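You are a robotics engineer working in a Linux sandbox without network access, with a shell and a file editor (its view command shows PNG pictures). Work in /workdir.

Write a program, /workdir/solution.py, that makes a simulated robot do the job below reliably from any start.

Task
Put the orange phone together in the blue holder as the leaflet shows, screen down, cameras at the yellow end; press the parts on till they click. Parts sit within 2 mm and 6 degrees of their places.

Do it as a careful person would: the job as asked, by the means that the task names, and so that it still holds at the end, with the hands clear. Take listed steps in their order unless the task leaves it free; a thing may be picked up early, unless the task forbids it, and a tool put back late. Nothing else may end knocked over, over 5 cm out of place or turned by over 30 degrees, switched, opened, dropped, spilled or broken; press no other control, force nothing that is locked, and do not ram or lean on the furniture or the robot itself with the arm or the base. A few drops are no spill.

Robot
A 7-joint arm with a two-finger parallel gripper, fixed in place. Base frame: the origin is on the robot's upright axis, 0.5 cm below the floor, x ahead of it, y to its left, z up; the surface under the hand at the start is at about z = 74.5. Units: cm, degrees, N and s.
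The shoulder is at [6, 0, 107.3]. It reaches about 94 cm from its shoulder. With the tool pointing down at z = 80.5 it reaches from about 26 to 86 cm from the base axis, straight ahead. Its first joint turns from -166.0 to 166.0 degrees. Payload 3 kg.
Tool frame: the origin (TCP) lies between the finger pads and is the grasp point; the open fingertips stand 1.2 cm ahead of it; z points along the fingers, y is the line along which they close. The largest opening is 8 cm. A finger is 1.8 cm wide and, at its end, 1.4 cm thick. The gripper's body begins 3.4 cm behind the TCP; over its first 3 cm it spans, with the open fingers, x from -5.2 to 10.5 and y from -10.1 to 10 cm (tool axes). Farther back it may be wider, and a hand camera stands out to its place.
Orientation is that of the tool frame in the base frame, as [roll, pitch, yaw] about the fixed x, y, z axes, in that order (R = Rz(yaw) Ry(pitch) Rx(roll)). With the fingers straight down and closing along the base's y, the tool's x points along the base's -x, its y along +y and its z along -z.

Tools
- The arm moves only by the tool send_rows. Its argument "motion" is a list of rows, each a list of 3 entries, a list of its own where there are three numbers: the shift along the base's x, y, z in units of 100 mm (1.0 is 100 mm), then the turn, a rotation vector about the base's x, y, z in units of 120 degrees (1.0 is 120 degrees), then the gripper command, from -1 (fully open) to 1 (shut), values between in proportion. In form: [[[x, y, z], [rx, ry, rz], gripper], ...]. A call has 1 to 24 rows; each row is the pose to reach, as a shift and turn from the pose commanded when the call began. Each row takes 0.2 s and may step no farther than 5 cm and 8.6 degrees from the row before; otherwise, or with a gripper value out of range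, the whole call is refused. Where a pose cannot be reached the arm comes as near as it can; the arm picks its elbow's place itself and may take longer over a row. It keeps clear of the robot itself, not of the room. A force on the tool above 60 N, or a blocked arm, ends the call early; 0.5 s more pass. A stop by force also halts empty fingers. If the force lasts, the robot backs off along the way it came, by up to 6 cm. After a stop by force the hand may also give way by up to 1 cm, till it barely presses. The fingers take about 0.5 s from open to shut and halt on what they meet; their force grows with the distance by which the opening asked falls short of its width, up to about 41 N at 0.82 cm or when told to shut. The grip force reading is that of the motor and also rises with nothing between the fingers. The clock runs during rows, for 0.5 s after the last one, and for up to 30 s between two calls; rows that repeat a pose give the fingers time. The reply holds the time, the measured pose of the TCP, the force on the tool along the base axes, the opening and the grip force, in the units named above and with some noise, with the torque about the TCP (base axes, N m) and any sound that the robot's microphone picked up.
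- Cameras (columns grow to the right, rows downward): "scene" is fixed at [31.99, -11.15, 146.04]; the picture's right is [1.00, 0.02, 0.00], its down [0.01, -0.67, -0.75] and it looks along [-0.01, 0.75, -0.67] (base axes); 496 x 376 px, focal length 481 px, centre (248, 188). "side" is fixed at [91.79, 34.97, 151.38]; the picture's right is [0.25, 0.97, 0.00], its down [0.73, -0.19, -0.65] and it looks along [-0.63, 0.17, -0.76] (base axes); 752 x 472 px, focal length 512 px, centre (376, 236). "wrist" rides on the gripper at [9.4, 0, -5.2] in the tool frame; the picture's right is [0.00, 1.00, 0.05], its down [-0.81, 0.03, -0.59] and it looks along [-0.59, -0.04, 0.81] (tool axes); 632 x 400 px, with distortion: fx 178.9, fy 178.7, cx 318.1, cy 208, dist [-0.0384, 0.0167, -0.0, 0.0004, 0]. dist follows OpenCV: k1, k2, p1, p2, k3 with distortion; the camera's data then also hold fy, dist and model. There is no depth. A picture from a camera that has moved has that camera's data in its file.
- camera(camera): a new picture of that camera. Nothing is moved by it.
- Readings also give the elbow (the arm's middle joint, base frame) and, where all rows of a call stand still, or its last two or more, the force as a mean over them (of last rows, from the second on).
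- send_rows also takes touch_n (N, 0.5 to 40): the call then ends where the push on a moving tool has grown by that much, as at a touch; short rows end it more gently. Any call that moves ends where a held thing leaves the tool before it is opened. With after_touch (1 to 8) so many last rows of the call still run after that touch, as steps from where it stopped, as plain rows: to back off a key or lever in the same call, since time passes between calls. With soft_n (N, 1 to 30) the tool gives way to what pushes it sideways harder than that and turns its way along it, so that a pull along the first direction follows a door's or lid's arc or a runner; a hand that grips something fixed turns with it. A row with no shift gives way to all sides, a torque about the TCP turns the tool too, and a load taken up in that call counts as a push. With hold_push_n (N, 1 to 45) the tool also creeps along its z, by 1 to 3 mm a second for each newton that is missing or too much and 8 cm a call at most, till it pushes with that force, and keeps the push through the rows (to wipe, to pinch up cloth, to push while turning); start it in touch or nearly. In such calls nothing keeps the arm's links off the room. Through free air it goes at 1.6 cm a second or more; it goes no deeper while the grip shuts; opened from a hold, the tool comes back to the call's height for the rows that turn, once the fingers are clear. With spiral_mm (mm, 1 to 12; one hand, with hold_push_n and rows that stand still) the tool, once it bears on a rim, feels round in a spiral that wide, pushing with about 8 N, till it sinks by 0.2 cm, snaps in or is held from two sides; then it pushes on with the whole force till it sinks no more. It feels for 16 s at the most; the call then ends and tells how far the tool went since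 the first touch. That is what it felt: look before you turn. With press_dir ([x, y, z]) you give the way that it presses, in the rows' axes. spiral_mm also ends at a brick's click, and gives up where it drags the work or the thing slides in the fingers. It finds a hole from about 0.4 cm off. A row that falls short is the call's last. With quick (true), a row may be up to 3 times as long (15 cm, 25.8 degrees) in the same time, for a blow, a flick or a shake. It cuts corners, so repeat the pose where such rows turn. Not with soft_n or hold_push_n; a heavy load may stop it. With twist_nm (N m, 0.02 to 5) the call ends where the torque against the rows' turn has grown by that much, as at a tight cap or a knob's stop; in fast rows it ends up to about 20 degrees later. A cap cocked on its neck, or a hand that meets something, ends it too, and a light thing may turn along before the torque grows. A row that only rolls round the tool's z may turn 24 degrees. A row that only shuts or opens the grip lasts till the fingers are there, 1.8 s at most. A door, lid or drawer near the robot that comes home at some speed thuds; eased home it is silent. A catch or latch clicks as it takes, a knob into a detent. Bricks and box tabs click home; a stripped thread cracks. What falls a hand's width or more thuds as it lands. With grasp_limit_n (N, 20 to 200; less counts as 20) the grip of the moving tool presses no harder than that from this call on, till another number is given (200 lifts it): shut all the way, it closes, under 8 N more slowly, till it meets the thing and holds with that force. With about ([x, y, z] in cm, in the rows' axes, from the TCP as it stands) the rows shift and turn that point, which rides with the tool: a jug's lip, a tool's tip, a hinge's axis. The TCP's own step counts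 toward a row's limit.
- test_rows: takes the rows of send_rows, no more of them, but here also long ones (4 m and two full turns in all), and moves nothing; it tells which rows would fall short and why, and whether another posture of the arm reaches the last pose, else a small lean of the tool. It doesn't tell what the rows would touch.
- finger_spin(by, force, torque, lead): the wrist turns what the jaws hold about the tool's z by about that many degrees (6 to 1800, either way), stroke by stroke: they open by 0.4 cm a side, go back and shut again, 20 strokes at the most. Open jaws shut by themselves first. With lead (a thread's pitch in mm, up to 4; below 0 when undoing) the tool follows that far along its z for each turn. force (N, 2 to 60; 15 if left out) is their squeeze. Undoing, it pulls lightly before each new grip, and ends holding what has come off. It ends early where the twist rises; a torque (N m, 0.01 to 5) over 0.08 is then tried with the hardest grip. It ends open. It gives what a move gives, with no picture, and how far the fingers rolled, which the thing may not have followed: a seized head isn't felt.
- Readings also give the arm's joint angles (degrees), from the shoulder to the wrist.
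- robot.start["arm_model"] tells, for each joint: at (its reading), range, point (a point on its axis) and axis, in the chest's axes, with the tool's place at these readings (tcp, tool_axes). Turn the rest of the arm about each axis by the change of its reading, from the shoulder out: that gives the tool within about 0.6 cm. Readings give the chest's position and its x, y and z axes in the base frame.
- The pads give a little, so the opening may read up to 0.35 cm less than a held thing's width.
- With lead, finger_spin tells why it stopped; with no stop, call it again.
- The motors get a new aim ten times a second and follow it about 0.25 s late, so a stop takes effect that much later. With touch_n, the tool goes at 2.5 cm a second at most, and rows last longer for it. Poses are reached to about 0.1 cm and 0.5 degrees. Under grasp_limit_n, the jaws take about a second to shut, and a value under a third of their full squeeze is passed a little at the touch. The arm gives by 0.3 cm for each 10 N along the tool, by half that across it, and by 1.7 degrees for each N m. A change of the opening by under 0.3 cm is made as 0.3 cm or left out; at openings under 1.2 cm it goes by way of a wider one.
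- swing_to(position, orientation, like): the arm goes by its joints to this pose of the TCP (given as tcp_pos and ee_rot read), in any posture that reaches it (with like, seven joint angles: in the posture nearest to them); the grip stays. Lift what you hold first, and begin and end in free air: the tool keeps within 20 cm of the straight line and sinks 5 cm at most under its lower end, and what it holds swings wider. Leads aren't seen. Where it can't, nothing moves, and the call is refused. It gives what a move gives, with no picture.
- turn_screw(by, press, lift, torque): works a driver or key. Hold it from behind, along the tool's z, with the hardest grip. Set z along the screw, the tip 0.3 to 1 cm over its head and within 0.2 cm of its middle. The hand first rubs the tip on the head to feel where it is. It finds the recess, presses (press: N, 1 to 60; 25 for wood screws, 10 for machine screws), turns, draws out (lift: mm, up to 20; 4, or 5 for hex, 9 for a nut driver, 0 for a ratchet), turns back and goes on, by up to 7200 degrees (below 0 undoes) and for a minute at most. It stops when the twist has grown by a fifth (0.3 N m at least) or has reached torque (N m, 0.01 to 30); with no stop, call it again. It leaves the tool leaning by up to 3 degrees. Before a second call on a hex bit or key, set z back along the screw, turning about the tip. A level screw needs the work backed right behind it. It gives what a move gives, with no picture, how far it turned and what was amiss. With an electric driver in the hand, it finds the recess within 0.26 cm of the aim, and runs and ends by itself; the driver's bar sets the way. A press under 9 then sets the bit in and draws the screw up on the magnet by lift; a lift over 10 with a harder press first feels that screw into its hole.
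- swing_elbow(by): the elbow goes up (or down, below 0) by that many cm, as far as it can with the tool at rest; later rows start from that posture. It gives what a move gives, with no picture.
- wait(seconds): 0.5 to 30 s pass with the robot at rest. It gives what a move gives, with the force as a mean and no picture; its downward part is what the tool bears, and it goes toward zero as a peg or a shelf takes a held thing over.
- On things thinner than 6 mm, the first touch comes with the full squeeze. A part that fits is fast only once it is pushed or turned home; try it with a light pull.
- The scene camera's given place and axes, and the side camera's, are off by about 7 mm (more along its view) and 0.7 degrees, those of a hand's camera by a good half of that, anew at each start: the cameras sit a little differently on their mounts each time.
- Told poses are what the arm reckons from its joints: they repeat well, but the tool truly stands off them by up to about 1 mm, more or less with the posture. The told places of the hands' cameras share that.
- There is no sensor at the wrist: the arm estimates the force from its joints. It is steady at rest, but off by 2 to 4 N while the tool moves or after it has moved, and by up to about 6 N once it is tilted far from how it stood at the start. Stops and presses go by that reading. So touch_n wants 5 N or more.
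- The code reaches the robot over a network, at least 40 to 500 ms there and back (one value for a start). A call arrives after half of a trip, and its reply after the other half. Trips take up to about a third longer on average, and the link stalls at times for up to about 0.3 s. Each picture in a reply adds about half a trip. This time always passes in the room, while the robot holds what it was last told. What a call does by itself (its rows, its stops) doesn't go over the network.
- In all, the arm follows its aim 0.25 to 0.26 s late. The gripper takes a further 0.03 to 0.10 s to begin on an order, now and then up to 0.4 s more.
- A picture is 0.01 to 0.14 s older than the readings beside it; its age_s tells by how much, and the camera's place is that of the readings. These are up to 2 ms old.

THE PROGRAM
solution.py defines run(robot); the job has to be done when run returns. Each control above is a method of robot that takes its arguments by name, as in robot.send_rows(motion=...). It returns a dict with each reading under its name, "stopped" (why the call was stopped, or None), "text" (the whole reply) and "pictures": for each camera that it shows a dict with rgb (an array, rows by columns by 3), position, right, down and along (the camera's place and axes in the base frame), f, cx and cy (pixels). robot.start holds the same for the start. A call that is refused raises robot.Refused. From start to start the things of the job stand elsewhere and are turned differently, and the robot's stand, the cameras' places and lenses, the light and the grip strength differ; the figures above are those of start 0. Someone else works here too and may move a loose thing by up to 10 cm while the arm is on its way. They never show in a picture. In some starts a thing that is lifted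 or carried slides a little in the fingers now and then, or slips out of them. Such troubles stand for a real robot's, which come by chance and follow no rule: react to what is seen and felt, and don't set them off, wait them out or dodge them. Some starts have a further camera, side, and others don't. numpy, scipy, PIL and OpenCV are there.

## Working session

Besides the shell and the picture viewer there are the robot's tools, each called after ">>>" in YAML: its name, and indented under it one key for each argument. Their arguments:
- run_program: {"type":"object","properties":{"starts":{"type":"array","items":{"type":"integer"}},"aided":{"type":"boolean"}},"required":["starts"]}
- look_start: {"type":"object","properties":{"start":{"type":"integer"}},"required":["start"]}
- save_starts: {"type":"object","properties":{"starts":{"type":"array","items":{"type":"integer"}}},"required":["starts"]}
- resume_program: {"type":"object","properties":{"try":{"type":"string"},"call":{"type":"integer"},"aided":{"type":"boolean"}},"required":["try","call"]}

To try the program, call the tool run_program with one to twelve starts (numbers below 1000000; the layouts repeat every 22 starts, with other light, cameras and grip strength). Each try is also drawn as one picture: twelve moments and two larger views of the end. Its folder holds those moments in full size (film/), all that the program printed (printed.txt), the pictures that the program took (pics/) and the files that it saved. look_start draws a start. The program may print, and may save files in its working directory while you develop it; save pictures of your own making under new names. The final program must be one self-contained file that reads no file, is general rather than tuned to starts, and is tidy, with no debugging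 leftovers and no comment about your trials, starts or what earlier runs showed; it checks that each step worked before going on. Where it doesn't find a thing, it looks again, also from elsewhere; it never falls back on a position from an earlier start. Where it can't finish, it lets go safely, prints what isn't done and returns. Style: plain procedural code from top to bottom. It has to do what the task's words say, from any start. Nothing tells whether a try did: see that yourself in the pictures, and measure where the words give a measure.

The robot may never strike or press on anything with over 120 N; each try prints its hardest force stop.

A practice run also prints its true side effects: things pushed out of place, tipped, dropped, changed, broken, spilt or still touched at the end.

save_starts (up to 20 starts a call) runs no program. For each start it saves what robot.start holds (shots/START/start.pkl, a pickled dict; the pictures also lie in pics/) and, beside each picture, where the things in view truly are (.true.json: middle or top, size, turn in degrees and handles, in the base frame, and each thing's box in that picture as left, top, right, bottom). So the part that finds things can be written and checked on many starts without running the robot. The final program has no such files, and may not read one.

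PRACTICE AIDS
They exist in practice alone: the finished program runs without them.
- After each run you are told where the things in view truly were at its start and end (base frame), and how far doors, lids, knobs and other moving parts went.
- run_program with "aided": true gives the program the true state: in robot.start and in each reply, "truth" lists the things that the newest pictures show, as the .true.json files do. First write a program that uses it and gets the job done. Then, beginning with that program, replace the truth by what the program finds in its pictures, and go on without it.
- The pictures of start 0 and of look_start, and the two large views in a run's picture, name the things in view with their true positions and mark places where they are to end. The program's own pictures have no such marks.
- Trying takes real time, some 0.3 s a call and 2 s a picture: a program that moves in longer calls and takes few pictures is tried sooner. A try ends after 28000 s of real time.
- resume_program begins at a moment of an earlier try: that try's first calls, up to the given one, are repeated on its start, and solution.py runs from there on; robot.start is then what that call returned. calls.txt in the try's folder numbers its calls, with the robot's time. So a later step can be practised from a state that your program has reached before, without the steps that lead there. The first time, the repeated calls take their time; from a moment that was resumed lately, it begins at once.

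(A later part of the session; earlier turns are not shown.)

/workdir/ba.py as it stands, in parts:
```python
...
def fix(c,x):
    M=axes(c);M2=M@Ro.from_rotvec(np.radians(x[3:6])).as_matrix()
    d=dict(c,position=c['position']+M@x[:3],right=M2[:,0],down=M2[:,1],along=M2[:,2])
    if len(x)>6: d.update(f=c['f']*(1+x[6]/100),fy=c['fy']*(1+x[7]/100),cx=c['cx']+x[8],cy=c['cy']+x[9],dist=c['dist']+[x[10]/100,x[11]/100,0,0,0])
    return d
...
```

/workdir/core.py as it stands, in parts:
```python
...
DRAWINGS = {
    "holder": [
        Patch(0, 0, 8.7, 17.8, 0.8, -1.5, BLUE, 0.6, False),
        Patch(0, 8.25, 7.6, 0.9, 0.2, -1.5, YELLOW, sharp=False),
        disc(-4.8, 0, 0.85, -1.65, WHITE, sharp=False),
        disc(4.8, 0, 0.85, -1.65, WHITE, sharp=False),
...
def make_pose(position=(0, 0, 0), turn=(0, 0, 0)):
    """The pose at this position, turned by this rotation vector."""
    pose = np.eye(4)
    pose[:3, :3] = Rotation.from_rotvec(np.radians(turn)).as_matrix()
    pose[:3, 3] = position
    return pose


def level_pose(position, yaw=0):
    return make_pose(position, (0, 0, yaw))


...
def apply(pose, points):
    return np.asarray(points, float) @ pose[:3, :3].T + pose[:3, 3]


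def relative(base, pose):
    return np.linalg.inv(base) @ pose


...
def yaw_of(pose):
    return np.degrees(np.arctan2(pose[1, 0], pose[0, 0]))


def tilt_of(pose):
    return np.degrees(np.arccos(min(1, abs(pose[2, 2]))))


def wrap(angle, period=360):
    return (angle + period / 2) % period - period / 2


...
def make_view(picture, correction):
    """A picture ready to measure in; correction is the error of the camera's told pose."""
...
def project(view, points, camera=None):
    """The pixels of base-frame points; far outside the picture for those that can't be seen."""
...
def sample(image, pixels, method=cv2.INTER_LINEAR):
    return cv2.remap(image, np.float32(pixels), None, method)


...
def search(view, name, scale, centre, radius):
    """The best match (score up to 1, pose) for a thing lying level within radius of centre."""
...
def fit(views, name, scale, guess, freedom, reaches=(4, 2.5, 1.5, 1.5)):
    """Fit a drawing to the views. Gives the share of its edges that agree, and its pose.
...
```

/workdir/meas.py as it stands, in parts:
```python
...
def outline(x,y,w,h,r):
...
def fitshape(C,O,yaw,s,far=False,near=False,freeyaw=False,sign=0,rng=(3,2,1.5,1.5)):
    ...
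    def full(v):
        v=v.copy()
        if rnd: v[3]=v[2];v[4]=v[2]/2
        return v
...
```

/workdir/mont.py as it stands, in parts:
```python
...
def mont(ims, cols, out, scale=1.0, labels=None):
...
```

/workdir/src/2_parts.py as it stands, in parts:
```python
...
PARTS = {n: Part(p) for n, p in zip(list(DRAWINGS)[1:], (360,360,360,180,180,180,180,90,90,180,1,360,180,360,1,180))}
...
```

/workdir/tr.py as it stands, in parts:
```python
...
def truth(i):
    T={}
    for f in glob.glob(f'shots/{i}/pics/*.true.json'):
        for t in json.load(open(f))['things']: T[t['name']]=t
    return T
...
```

```bash
cd /workdir && cat mont.py dev.py tr.py meas.py ba.py; ls runs runs/008_start2; cat runs/008_start2/printed.txt; python -c "
import pickle
s=pickle.load(open('shots/0/start.pkl','rb'))
print(s.keys()); print(s['arm_model'])
"
```

```text
import cv2, numpy as np, sys
def mont(ims, cols, out, scale=1.0, labels=None):
    ims=[cv2.imread(i) if isinstance(i,str) else i for i in ims]
    h=max(i.shape[0] for i in ims); w=max(i.shape[1] for i in ims)
    rows=(len(ims)+cols-1)//cols
    M=np.zeros((rows*h,cols*w,3),np.uint8)
    for k,i in enumerate(ims):
        if i.ndim==2: i=cv2.cvtColor(i,cv2.COLOR_GRAY2BGR)
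        r,c=divmod(k,cols); M[r*h:r*h+i.shape[0],c*w:c*w+i.shape[1]]=i
    if scale!=1: M=cv2.resize(M,None,fx=scale,fy=scale,interpolation=cv2.INTER_CUBIC if scale>1 else cv2.INTER_AREA)
    if labels:
        for k,l in enumerate(labels):
            r,c=divmod(k,cols); cv2.putText(M,str(l),(int(c*w*scale)+3,int(r*h*scale)+14),0,0.45,(0,255,255),1)
    cv2.imwrite(out,M)
import json,glob,pickle,numpy as np,cv2
from mont import mont
def loadpic(p):
    p=p[:-4] if p.endswith('.png') else p
    d=json.load(open(p+'.json'))
    for k in ('position','right','down','along','dist'):
        if k in d: d[k]=np.array(d[k],float)
    d['rgb']=cv2.imread(p+'.png')[:,:,::-1].copy()
    return d
def KD(c):
    return np.array([[c['f'],0,c['cx']],[0,c.get('fy',c['f']),c['cy']],[0,0,1.]]), np.array(c.get('dist',[0]*5),float)
def ray(c,uv):
    K,D=KD(c); n=cv2.undistortPoints(np.array(uv,float).reshape(-1,1,2),K,D).reshape(-1,2)
    d=n[:,:1]*c['right']+n[:,1:]*c['down']+c['along']
    return d/np.linalg.norm(d,axis=1,keepdims=True)
def tri(obs):
    A=np.zeros((3,3));b=np.zeros(3)
    for c,uv in obs:
        d=ray(c,uv)[0];M=np.eye(3)-np.outer(d,d);A+=M;b+=M@c['position']
    return np.linalg.solve(A,b)
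def proj(c,P):
    P=np.asarray(P,float);Q=P-c['position']
    z=Q@c['along'];x=Q@c['right']/z;y=Q@c['down']/z
    k1,k2,p1,p2,k3=c.get('dist',[0]*5);r=x*x+y*y;g=1+r*(k1+r*(k2+r*k3))
    u=x*g+2*p1*x*y+p2*(r+2*x*x);v=y*g+p1*(r+2*y*y)+2*p2*x*y
    o=np.stack([u*c['f']+c['cx'],v*c.get('fy',c['f'])+c['cy']],-1)
    o[(z<=0)|(r>9)]=-1000
    return o
def plane(c,O,U,V,w,h,res,interp=cv2.INTER_CUBIC):
    a=(np.arange(int(w/res))+.5)*res-w/2;b=(np.arange(int(h/res))+.5)*res-h/2
    P=np.array(O)+a[None,:,None]*np.array(U)+b[:,None,None]*np.array(V)
    m=proj(c,P).astype(np.float32)
    return cv2.remap(c['rgb'],m[...,0],m[...,1],interp)[:,:,::-1].copy()
import json,glob,numpy as np
def truth(i):
    T={}
    for f in glob.glob(f'shots/{i}/pics/*.true.json'):
        for t in json.load(open(f))['things']: T[t['name']]=t
    return T
if __name__=='__main__':
    A=[truth(i) for i in range(24)]
    names=sorted({n for T in A for n in T})
    print(names)
    for n in names:
        print(n, {tuple(T[n]['size']) for T in A if n in T}, {k for T in A if n in T for k in T[n]}-{'name','centre','size','yaw','tilt','foot_top_z','box'})
    for i,T in enumerate(A):
        r=[np.hypot(t['centre'][0]-6,t['centre'][1]) for t in T.values()]
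        print(i,len(T),'r %.0f %.0f'%(min(r),max(r)),T['screen frame']['centre'],[int(T[n]['yaw']) for n in names if n in T])
# dev tool: free fit of single shapes (x,y,w,h,r,z) to several calibrated views
from ba import *
from tr import truth
def outline(x,y,w,h,r):
    P=[];N=[];sp=np.clip((w+h)/30,0.05,0.2)
    for k in range(4):
        n=np.array([np.cos(k*np.pi/2),np.sin(k*np.pi/2)]);t=np.array([-n[1],n[0]]);a,b=((w/2,h/2) if k%2==0 else (h/2,w/2))
        m=int(2*(b-r)/sp)
        for s in (np.arange(m)-(m-1)/2)*sp: P.append(n*a+t*s);N.append(n)
        m=int(1.57*r/sp+.5)
        for q in (np.arange(m)+.5)/max(m,1)*np.pi/2:
            d=n*np.cos(q)+t*np.sin(q);P.append(n*(a-r)+t*(b-r)+r*d);N.append(d)
    return np.array(P)+[x,y],np.array(N)
def sdf(p,x,y,w,h,r):
    q=abs(p-[x,y])-[w/2-r,h/2-r];return np.linalg.norm(np.maximum(q,0),axis=1)+np.minimum(q.max(1),0)-r
def fitshape(C,O,yaw,s,far=False,near=False,freeyaw=False,sign=0,rng=(3,2,1.5,1.5)):
    s=np.array(list(s)+[0],float);rnd=abs(s[2]-2*s[4])<1e-6 and s[2]==s[3];s0=s.copy()
    def full(v):
        v=v.copy()
        if rnd: v[3]=v[2];v[4]=v[2]/2
        return v
    for L in rng:
        obs=[];R=Ro.from_euler('z',yaw+s[6],degrees=True).as_matrix()
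        for c in C:
            P,N=outline(*s[:5]);P=np.c_[P,np.full(len(P),s[5])]@R.T+O;N=np.c_[N,0*N[:,0]]@R.T;Tn=np.cross([0,0,1],N)
            uv=proj(c,P);t=proj(c,P+.01*Tn)-uv;t/=np.linalg.norm(t,axis=1,keepdims=True)+1e-9;n=t[:,::-1]*[1,-1];n*=np.sign((n*(proj(c,P+.01*N)-uv)).sum(1))[:,None]
            ok=(uv[:,0]>6)&(uv[:,0]<626)&(uv[:,1]>6)&(uv[:,1]<268)
            f=((c['position']-P)*N).sum(1)
            if far: ok&=f<0
            if near: ok&=f>3
            if ok.sum()<2: continue
            uv,n,t=uv[ok],n[ok],t[ok];o=np.arange(-L-.75,L+.76,.25);im=cv2.GaussianBlur(c['rgb'].astype(np.float32),(0,0),.6)
            pr=sum(cv2.remap(im,*np.moveaxis((uv[:,None]+k*t[:,None]+o[None,:,None]*n[:,None]).astype(np.float32),2,0),cv2.INTER_CUBIC) for k in (-1,0,1))
            d=pr[:,4:]-pr[:,:-4];g=np.linalg.norm(d,axis=2)
            if sign: g=g*(d.sum(2)*sign<0)
            j=g[:,1:-1].argmax(1)+1;i=np.arange(len(j));a,b,e=g[i,j-1],g[i,j],g[i,j+1];ok=(b>a)&(b>e)&(b>12)
            off=o[j+2]+.125*(a-e)/(a-2*b+e-1e-9)
            if ok.sum(): obs.append((c,ray(c,(uv+n*off[:,None])[ok])))
        def res(v):
            v=full(v);R=Ro.from_euler('z',yaw+v[6],degrees=True).as_matrix()
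            return np.concatenate([sdf(((c['position']+d*((O[2]+v[5]-c['position'][2])/d[:,2:])-O)@R)[:,:2],*v[:5]) for c,d in obs]+[(v-s0)*[.01,.01,.01,.01,.05,.01,.001 if freeyaw else 10]])
        s=full(least_squares(res,s,loss='cauchy',f_scale=.015).x)
    return s,np.median(abs(res(s)))
if __name__=='__main__':
    L=pickle.load(open('runs/006_start23/views.pkl','rb'));x=np.load('runs/006_start23/cal.npy');T=truth(23)
    T['h']=dict(centre=[64.25,21.75],yaw=-88.4)
    M={'h':[(0,0,4.5,13.1,.3,.7),(0,7.3,4.0,.6,0,1.4,'f'),(-4.9,0,.85,.85,.425,-1),(4.9,0,.85,.85,.425,-1),(0,0,8.9,18,.8,-.8,'f'),(0,8.35,7.8,.85,.2,-.8)],
    'screen frame':[(0,0,5.95,13.7,.9,.4,'f'),(-1.74,-1.15,1.6,5.42,0,.4,1),(1.7,-1.15,1.6,5.42,0,.4,1),(0,-1.15,1.22,6.08,0,.4,-1),(-1,4.15,1.94,2,.15,.4),(1.07,5.92,.46,.46,.23,.4,-1),(0,0,6.1,13.8,.9,0,'n')],
    'green main board':[(0,0,5.5,4.5,.5,.2,'f'),(-1.77,1.23,.78,.18,0,.2,1),(-.16,1.23,.66,.18,0,.2,1),(1.7,1.23,.9,.18,0,.2,1),(-1.15,-.53,1.4,.18,0,.2,1),(1.43,-.53,.93,.18,0,.2,1),(0,-1.82,.72,.18,0,.2,1),(-2.4,-1.85,.33,.33,.165,.2),(2.4,-1.85,.33,.33,.165,.2),(0,0,5.5,4.5,.5,0,'n')],
    'blue charge board':[(0,0,5.45,2.22,.5,.2,'f'),(0,.645,.72,.18,0,.2,1),(-1.5,-.23,1.55,1.55,.775,.3,1),(-1.5,-.23,1.35,1.35,.675,.3,-1),(1.54,-.26,1.7,1.5,0,.3,-1),(0,-.77,.9,.68,0,.55,'f'),(-2.3,.76,.33,.33,.165,.2),(2.3,.76,.33,.33,.165,.2),(0,0,5.45,2.22,.5,0,'n')],
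    'orange flex strip':[(0,0,1.05,5.7,0,.15,'f'),(0,3.72,1.22,.5,0,.8),(0,-3.72,1.22,.5,0,.8),(0,3.28,1.05,.35,0,.8),(0,-3.28,1.05,.35,0,.8)],
    'black earpiece':[(0,0,1.55,.92,0,.45,'f'),(0,0,1.25,.62,.28,.47,1),(0,0,1.55,.92,0,.1,'n')],
    'silver memory module':[(0,0,1.6,1.4,0,.4,'f')]+[(a,b,.1,.3,0,.4,-1) for a in (-.41,.41) for b in (-.3,.3)],
    'copper heat spreader':[(0,0,2.42,1.42,0,.33,'f'),(0,0,2.42,1.42,0,.1,'n')],
    'large black camera':[(0,0,1.16,1.16,.15,.5,-1),(0,0,.6,.6,.3,.62)],
    'small gold camera':[(0,0,1.04,1.04,.05,.5),(0,0,.7,.7,.35,.6,'f'),(0,0,.7,.7,.35,.5,'n')],
    'round vibration motor':[(0,0,.9,.9,.45,.47),(0,0,1.22,1.22,.61,.45,'f')],
    'white loudspeaker':[(0,0,1.27,1.05,.35,.53,-1),(0,0,1.62,1.42,0,.5,'f'),(0,0,.8,.62,.3,.53,1)],
    'yellow-edged battery':[(0,0,5.27,5.9,0,.6,'f'),(0,-.08,5.27,5.3,0,.6),(0,0,5.27,5.9,0,.1,'n')],
    'charging coil':[(0,0,5.65,4.08,.1,.45,'f'),(0,0,3.6,3.6,1.8,.45,1),(0,0,1.5,1.5,.75,.45,-1)],
    'orange back shell':[(0,0,6.05,13.8,.9,1,'f'),(-1,5.6,3.02,1.42,.3,1),(0,2.6,1,1,.5,1),(0,0,6.05,13.8,.9,-.1,'n')],
    'lens cover':[(0,0,3.55,2.03,.55,.4,'f'),(-.8,0,.85,.85,.425,.43,-1),(.8,0,.85,.85,.425,.43,-1),(.8,0,1.06,1.06,.53,.43,1),(0,0,3.55,2.03,.55,.15,'n')],
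    'round fingerprint reader':[(0,0,1.14,1.14,.57,.42,-1),(0,0,1.4,1.4,.7,.4,'f')]}
    for n,S in M.items():
        C=[fix(l[3],x) for l in L if l[0]==n or (n=='h' and len(l[0])==2)];t=T[n];O=np.array(t['centre'][:2]+[74.8]);yaw=t['yaw']
        print(n,t.get('foot_top_z'))
        for k,s in enumerate(S):
            o=s[6] if len(s)>6 else 0
            v,e=fitshape(C,O,yaw,s[:6],far=o=='f',near=o=='n',sign=o if o in(1,-1) else 0,freeyaw=k==0 and s[2]!=2*s[4],rng=(5,3,2,1.5) if k==0 else (2,1.5,1.5))
            if k==0:
                yaw+=v[6];O[:2]+=(Ro.from_euler('z',yaw,degrees=True).as_matrix()@[v[0],v[1],0])[:2];print('   at',O.round(3),round(yaw,2));v[:2]=0
            print('  ',' '.join('%6.3f'%a for a in v[:6]),o,'e %.3f'%e)
from dev import *
from scipy.optimize import least_squares
from scipy.spatial.transform import Rotation as Ro
import sys
def axes(c): 
    M=np.stack([c['right'],c['down'],c['along']],1);u,_,v=np.linalg.svd(M);return u@v
def fix(c,x):
    M=axes(c);M2=M@Ro.from_rotvec(np.radians(x[3:6])).as_matrix()
    d=dict(c,position=c['position']+M@x[:3],right=M2[:,0],down=M2[:,1],along=M2[:,2])
    if len(x)>6: d.update(f=c['f']*(1+x[6]/100),fy=c['fy']*(1+x[7]/100),cx=c['cx']+x[8],cy=c['cy']+x[9],dist=c['dist']+[x[10]/100,x[11]/100,0,0,0])
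    return d
def feats(c,z):
    res=0.04;O=c['position']+c['along']*(z-c['position'][2])/c['along'][2]
    im=plane(c,O,[1,0,0],[0,-1,0],24,24,res)
    g=cv2.cvtColor(im,cv2.COLOR_BGR2GRAY)
    k,d=cv2.SIFT_create(contrastThreshold=0.015).detectAndCompute(g,None)
    p=np.array([q.pt for q in k]);P=O+np.c_[(p[:,0]+.25)*res-12,-((p[:,1]+.25)*res-12),0*p[:,0]]
    uv=proj(c,P);ok=(uv[:,0]>8)&(uv[:,0]<624)&(uv[:,1]>8)&(uv[:,1]<265)&(np.array([q.size for q in k])<12)
    return P[ok],uv[ok],d[ok]
if __name__=='__main__':
    L=pickle.load(open(sys.argv[1],'rb'));C=[l[3] for l in L]
    F=[feats(c,float(sys.argv[2])) for c in C];M=[]
    bf=cv2.BFMatcher()
    for i in range(len(C)):
        for j in range(i):
            if np.linalg.norm(F[i][0].mean(0)-F[j][0].mean(0))>8: continue
            m=[a for a,b in bf.knnMatch(F[i][2],F[j][2],k=2) if a.distance<0.6*b.distance and np.linalg.norm(F[i][0][a.queryIdx]-F[j][0][a.trainIdx])<2]
            if len(m)>5: M.append((i,j,F[i][1][[a.queryIdx for a in m]],F[j][1][[a.trainIdx for a in m]]))
    print(len(M),sum(len(m[2]) for m in M))
    def res(x):
        D=[fix(c,x) for c in C];o=[]
        for i,j,a,b in M:
            n=np.cross(ray(D[i],a),ray(D[j],b));o.append(n@(D[i]['position']-D[j]['position'])/np.maximum(np.linalg.norm(n,axis=1),.1))
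        return np.concatenate(o)
    x=np.zeros(6)
    for s in (0.2,0.02): x=least_squares(res,x,loss='cauchy',f_scale=s).x;print(x.round(3),np.median(abs(res(x))))
    y=least_squares(res,np.r_[x,np.zeros(6)],loss='cauchy',f_scale=s).x;print(y.round(3),np.median(abs(res(y))))
    np.save(sys.argv[1]+'.cal.npy',y)
runs:
003_start4
004_start4
005_start23
006_start23
007_start23
008_start10
008_start12
008_start15
008_start19
008_start2
008_start20
008_start21
008_start6

runs/008_start2:
calls.txt
film
film.png
pics
printed.txt
solution.py
views.pkl
[21.6, -4.9, 1.3, 131.8, 0.2, 53.1, -0.2] None
0.6871715 [68.54 28.84 76.  ]
0.735592 [68.98 29.06 76.  ]
touch True 76.71
there is no place to look from
dict_keys(['stopped', 'text', 't', 'tcp_pos', 'ee_rot', 'contact_force', 'moment', 'opening', 'grasp_force', 'joint angles', 'elbow', 'chest position', 'chest axes', 'pictures', 'arm_model'])
{'at': [60.67, -3.14, 0.12, 133.02, 0.0, 50.11, 60.77], 'range': [[-164.0, 164.0], [-99.0, 99.0], [-164.0, 164.0], [6.0, 174.0], [-164.0, 164.0], [-33.0, 179.0], [-209.0, 119.0]], 'point': [[6.0, 0.0, 0.0], [6.0, 0.0, 0.0], [5.15, -1.51, 31.55], [9.17, 5.68, 32.0], [26.13, 36.02, 13.71], [26.13, 36.02, 13.71], [30.43, 43.7, 3.02]], 'axis': [[0.0, 0.0, 1.0], [-0.8718, 0.4898, 0.0], [-0.0269, -0.0478, 0.9985], [-0.8728, 0.488, -0.0001], [0.3746, 0.6698, -0.6412], [-0.8728, 0.488, -0.0001], [0.0001, 0.0001, -1.0]], 'slides': [False, False, False, False, False, False, False], 'tcp': [30.43, 43.7, -6.98], 'tool_axes': [[-1.0, -0.0002, -0.0001], [-0.0002, 1.0, 0.0001], [0.0001, 0.0001, -1.0]]}
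```

View /workdir/start0/pics/000_side.png

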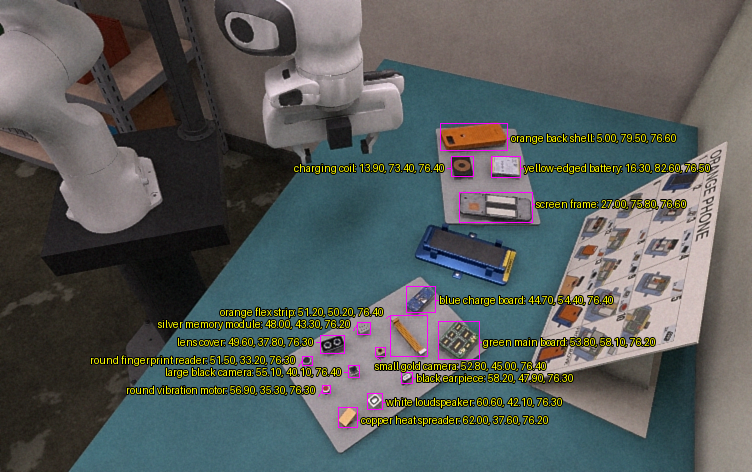

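```bash
cd /workdir && cat > ld.py <<'E'
import pickle,numpy as np,cv2
from core import *
from mont import mont
from tr import truth
def load(s):
    D=pickle.load(open(f'runs/008_start{s}/views.pkl','rb'))
    for k in ('over','leaf','cal','sur'):
        for v in D[k]: v.image=v.image.astype(np.float32);v.clear=v.clear.astype(np.float32)
    return D
def bgr(v): return np.clip(v.image[:,:,::-1],0,255).astype(np.uint8).copy()
def ortho(v,P,w,h,res,z=0):
    a=(np.arange(int(w/res))+.5)*res-w/2;b=-((np.arange(int(h/res))+.5)*res-h/2)
    G=np.stack(list(np.meshgrid(a,b))+[np.full((len(b),len(a)),z)],-1)
    return np.clip(sample(v.image,project(v,apply(P,G)),cv2.INTER_CUBIC)[:,:,::-1],0,255).astype(np.uint8).copy()
TN={'screen frame':'screen frame','charge board':'blue charge board','main board':'green main board','flex strip':'orange flex strip','earpiece':'black earpiece','memory module':'silver memory module','heat spreader':'copper heat spreader','small camera':'small gold camera','large camera':'large black camera','loudspeaker':'white loudspeaker','vibration motor':'round vibration motor','battery':'yellow-edged battery','charging coil':'charging coil','back shell':'orange back shell','fingerprint reader':'round fingerprint reader','lens cover':'lens cover'}
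S8=(2,6,10,12,15,19,20,21)
E
python -c "
from ld import *
D=load(20)
mont([bgr(v) for v in D['cal']+D['leaf'][1:2]],2,'v/a.png')
"
```

```text
(no output)
```

View /workdir/v/a.png

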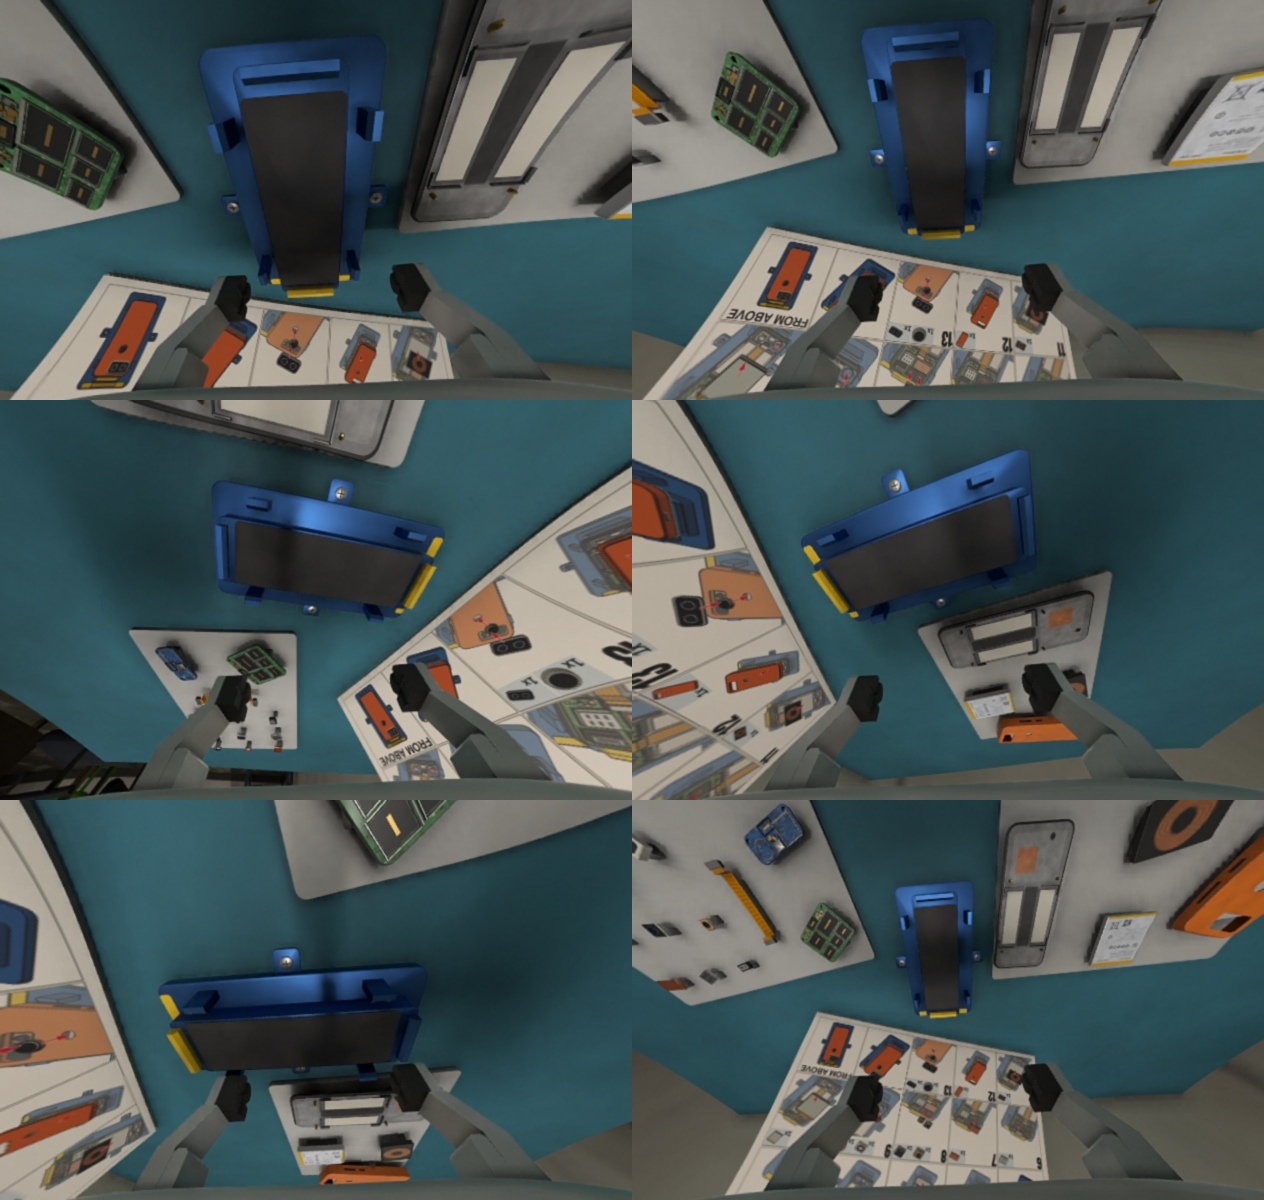

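```bash
cd /workdir && cat > t1.py <<'E'
from ld import *
import time
L=pickle.load(open('runs/006_start23/views.pkl','rb'));x=np.load('runs/006_start23/cal.npy');T=truth(23)
C=make_pose(x[:3],x[3:6]);s=1.012
for n,tn in TN.items():
    V=[make_view(l[3],C) for l in L if l[0]==tn];t=T[tn]
    for v in V: v.clear[270:]=0
    t0=time.time()
    sc,P=search(V[0],n,s,np.array(t['centre'][:2]+[74.8]),2.0);t1=time.time()
    q,A=fit(V,n,s,P,np.array([.3,.3,.3,1,1,6]));t2=time.time()
    o=''
    for k in (0,2,4):
        q2,B=fit(V[k:k+2],n,s,P,np.array([.3,.3,.3,.1,.1,6]));d=relative(A,B)
        o+=' | %.2f %5.2f %5.2f %5.2f %4.1f'%(q2,*(10*d[:3,3]),yaw_of(d))
    print('%-18s %.2f %.2f'%(n,sc,q),(A[:3,3]-(t['centre'][:2]+[74.8])).round(2),'%.1f %.1f'%(wrap(yaw_of(A)-t['yaw'],PARTS[n].period),tilt_of(A)),o,'%.2f %.2f'%(t1-t0,t2-t1))
E
python t1.py
```

```text
screen frame       0.14 0.10 [ 1.1  -1.83 -0.01] 27.4 2.2  | 0.08  0.00  0.02 -0.45 -0.4 | 0.11 -0.29  0.43 -0.28 -0.2 | 0.10 -0.10  0.54 -0.45  0.1 1.91 0.13
charge board       0.70 0.67 [-0.02  0.01 -0.03] -0.4 0.2  | 0.74 -0.13  0.36  0.59 -0.3 | 0.67 -0.08 -0.09  0.46 -0.2 | 0.75  0.02 -0.03 -0.09  0.1 0.87 0.09
main board         0.67 0.80 [ 0.01  0.01 -0.01] -0.1 0.4  | 0.81  0.04 -0.02 -0.02  0.1 | 0.86  0.17  0.13  0.24 -0.2 | 0.84 -0.10 -0.06  0.02  0.1 2.36 0.10
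flex strip         0.87 0.58 [ 0.21  0.04 -0.03] 0.4 0.4  | 0.64  0.04 -0.78 -0.52 -0.2 | 0.62 -0.03 -0.23  0.10  0.3 | 0.66  0.24 -0.14  0.52 -0.1 0.32 0.11
earpiece           0.88 0.96 [-0.05 -0.   -0.02] 0.7 0.3  | 0.93 -0.16 -0.04  0.03  0.2 | 1.00 -0.02  0.05  0.01 -0.5 | 0.94  0.19 -0.12  0.11  0.2 0.04 0.07
memory module      0.67 0.77 [-0.03  0.05 -0.02] 0.7 0.8  | 0.77 -0.04 -0.20 -0.34 -0.1 | 0.84  0.01  0.07 -0.07 -0.2 | 0.74 -0.04  0.40 -0.19 -0.6 0.09 0.07
heat spreader      0.96 0.80 [-0.04 -0.   -0.03] -0.3 0.3  | 0.80  0.41 -0.52 -0.83  1.0 | 0.87 -0.06 -0.11  0.10  0.0 | 0.90 -0.13  0.53 -0.40  1.1 0.05 0.07
small camera       0.93 0.73 [-0.03 -0.01  0.  ] 0.2 1.0  | 0.86  0.28  0.29 -0.45 -0.1 | 0.71  0.31 -0.28  0.77 -0.6 | 0.74 -0.16 -0.12 -0.66  0.3 0.02 0.10
large camera       0.83 0.89 [-0.02 -0.   -0.01] -0.6 0.8  | 0.97  0.11 -0.04 -0.12  0.2 | 0.97 -0.06 -0.02 -0.15 -0.2 | 0.76  0.00 -0.05  0.04  0.3 0.02 0.06
loudspeaker        0.90 0.93 [-0.06  0.02 -0.02] 0.4 0.4  | 0.94 -0.02  0.14  0.10  0.4 | 0.94  0.06 -0.04  0.00 -0.4 | 0.94  0.06 -0.14  0.26  0.2 0.06 0.07
vibration motor    0.96 0.77 [ 0.02  0.04 -0.01] 0.2 0.4  | 0.75 -0.08 -0.37  0.09  2.2 | 0.85  0.07 -0.08  0.47 -5.8 | 0.94  0.10  0.12  0.30  3.7 0.00 0.09
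battery            0.80 0.65 [-0.    0.06  0.01] 0.2 1.9  | 0.70  0.01  0.07  0.02  0.0 | 0.79 -0.02  0.11 -0.00  0.1 | 0.70 -0.21  0.01 -0.29  0.1 0.98 0.12
charging coil      0.88 0.72 [ 0.01 -0.    0.02] -1.1 0.2  | 0.67 -0.01 -0.06  0.10  0.2 | 0.69 -0.15  0.25  0.22  0.1 | 0.79  0.04 -0.11  0.22  0.3 0.29 0.11
back shell         0.49 0.11 [1.33 0.21 0.08] 6.9 1.1  | 0.12 -0.31  0.54  0.88 -1.3 | 0.12  0.31 -0.11  0.01 -0.3 | 0.11 -0.12  1.72  0.05  1.6 0.77 0.14
fingerprint reader 0.88 0.86 [ 0.03 -0.02 -0.02] -0.3 0.4  | 0.94  0.47  0.56 -0.85  0.4 | 1.00 -0.07 -0.03 -0.00  0.3 | 1.00  0.27  0.11  0.50 -1.6 0.00 0.09
lens cover         0.86 0.86 [ 0.01  0.02 -0.01] 0.3 0.6  | 0.93  0.21 -0.06 -0.16 -0.0 | 0.89 -0.21 -0.02  0.14 -0.3 | 0.91  0.05 -0.00  0.24  0.2 0.08 0.09
```

```bash
cd /workdir && cat > t2.py <<'E'
from ld import *
L=pickle.load(open('runs/006_start23/views.pkl','rb'));x=np.load('runs/006_start23/cal.npy');T=truth(23)
C=make_pose(x[:3],x[3:6]);s=1.012
V=[make_view(l[3],C) for l in L if len(l[0])==2]
for v in V: v.clear[270:]=0
P=level_pose((64.25,21.75,75.5),-88.5)
q,A=fit(V,'holder',s,P,np.array([.3,.3,.3,1,1,6]));print(q,A[:3,3],yaw_of(A),tilt_of(A))
ims=[]
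for v in V[6:12]:
    im=ortho(v,A,11,20,0.025);im=np.uint8(255*(im/255.)**.6)
    for p in DRAWINGS['holder'][4:5]:
        for a in outline(p,.3)[0]*s: cv2.circle(im,(int((a[0]+5.5)/.025),int((10-a[1])/.025)),1,(0,0,255),-1)
    ims.append(im)
mont(ims,3,'v/a.png',.8)
E
python t2.py; python meas.py 2>&1 | head -20
```

```text
0.3672255273120606 [64.20056515 21.75943315 75.53117305] -88.82027383490048 2.062275566349376
h None
   at [64.812 21.834 74.8  ] -88.64
    0.000  0.000  4.659 14.127  0.450  0.553 0 e 0.024
    0.034  7.406  4.150  0.632  0.000  1.183 f e 0.011
   -4.846 -0.025  0.980  0.980  0.490 -0.971 0 e 0.035
    4.845  0.018  0.895  0.895  0.447 -0.973 0 e 0.032
   -0.044  0.051  8.827 18.060  0.865 -0.886 f e 0.026
   -0.172  8.322  7.556  0.952  0.005 -0.711 0 e 0.024
screen frame [74.8, 75.6]
   at [64.875  5.831 74.8  ] -81.59
    0.000  0.000  5.999 13.967  0.958  0.247 f e 0.019
   -1.765 -1.163  1.542  5.298  0.000  0.472 1 e 0.017
    1.652 -1.192  1.576  5.458  0.000  0.345 1 e 0.013
   -0.080 -1.177  1.254  6.018 -0.000  0.411 -1 e 0.016
   -1.033  4.043  1.927  2.085  0.209  0.428 0 e 0.012
    1.068  5.727  0.438  0.438  0.219  0.443 -1 e 0.013
   -0.000  0.000  6.100 13.800  0.900  0.000 n e 0.000
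green main board [74.8, 75.1]
   at [47.607 32.511 74.8  ] -108.18
    0.000  0.000  5.633  4.608  0.575  0.118 f e 0.011
```

View /workdir/v/a.png

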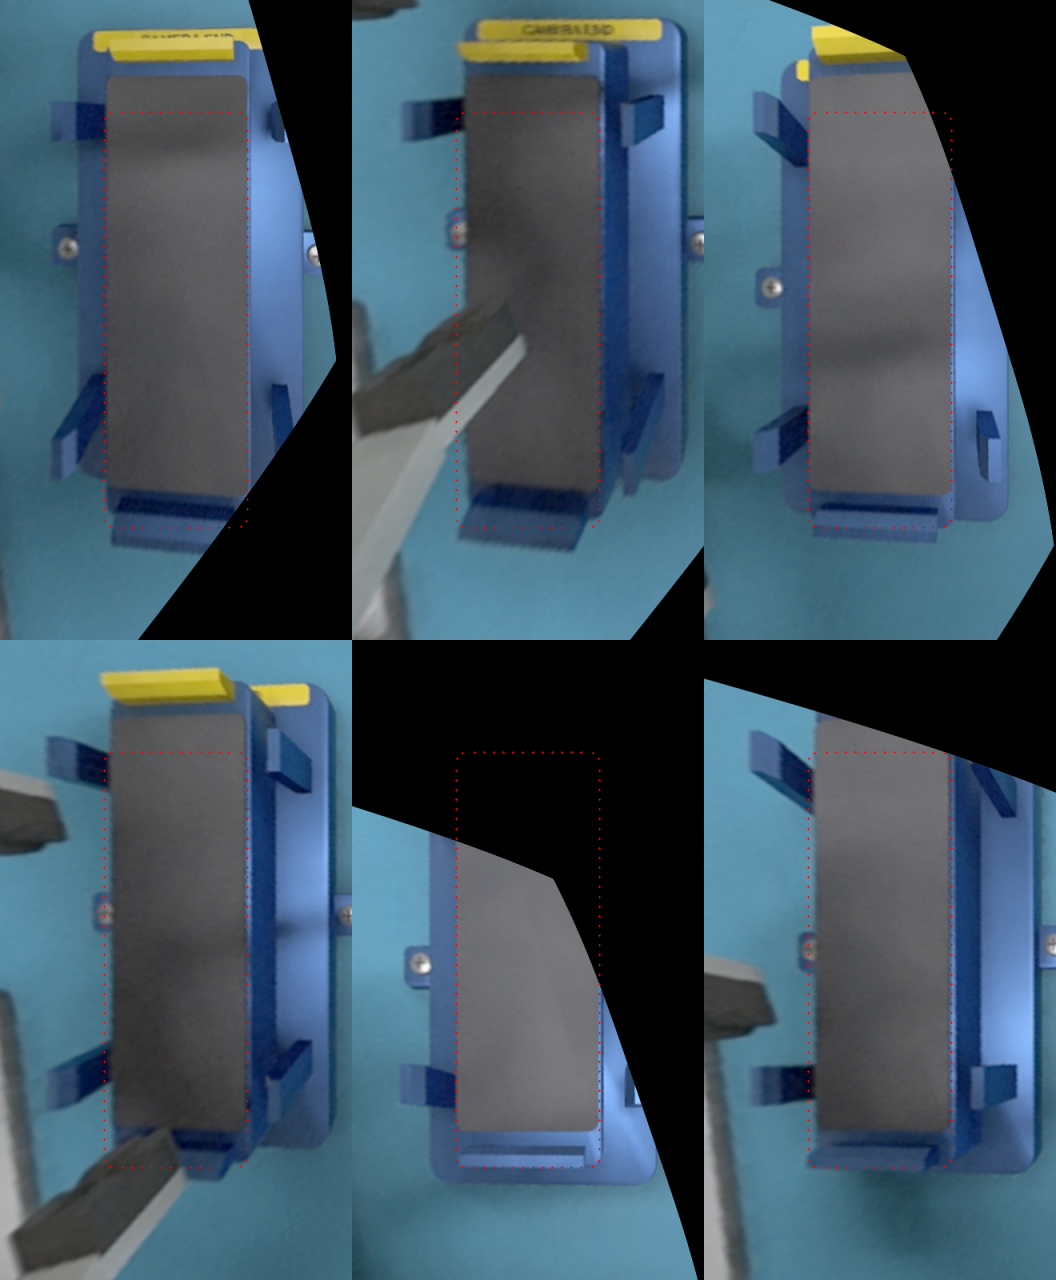

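```bash
cd /workdir && cat > t3.py <<'E'
from meas import *
L=pickle.load(open('runs/006_start23/views.pkl','rb'));x=np.load('runs/006_start23/cal.npy')
C=[fix(l[3],x) for l in L if len(l[0])==2];O=np.array([65.33,21.79,75.5]);yaw=-88.6
for s in [(0,0,4.45,13.0,.25,0,0),(0,7.3,4.0,.6,0,.55,'f'),(0,7.3,4.0,.6,0,.55,0),(-4.85,0,.8,.8,.4,-1.7,1),(4.85,0,.8,.8,.4,-1.7,1),(0,0,8.9,18,.8,-1.55,'f'),(0,8.35,7.8,.85,.2,-1.55,0),(0,0,4.7,15.2,.4,-.05,'f')]:
    o=s[6]
    v,e=fitshape(C,O,yaw,s[:6],far=o=='f',near=o=='n',sign=o if o in(1,-1) else 0,freeyaw=s[3]>10,rng=(3,2,1.5,1.5))
    print('  ',' '.join('%6.3f'%a for a in v),o,'e %.3f'%e)
E
python t3.py; sed -i 's/64.25,21.75,75.5/65.33,21.79,75.5/' t2.py; sed -i 's/V\[6:12\]/V[:6]/' t2.py;python t2.py
```

```text
   -0.040  0.024  4.555 13.032  0.343 -0.069 -0.285 0 e 0.021
    0.102  7.275  3.894  0.582 -0.000  0.485 -0.000 f e 0.014
   -0.005  7.271  3.686  0.575 -0.000  0.505 -0.000 0 e 0.014
   -4.988  0.002  0.778  0.778  0.389 -1.910 -0.000 1 e 0.029
    4.893  0.023  0.772  0.772  0.386 -1.899  0.000 1 e 0.020
   -0.036  0.105  8.635 17.859  0.473 -1.591 -0.205 f e 0.027
    0.129  8.423  7.945  0.857  0.272 -1.476 -0.000 0 e 0.015
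   -0.051 -0.075  4.607 15.379  0.415 -0.112 -0.186 f e 0.023
0.4660033167495854 [65.32541059 21.78569619 75.51494085] -88.89380279682081 1.617226438247376
```

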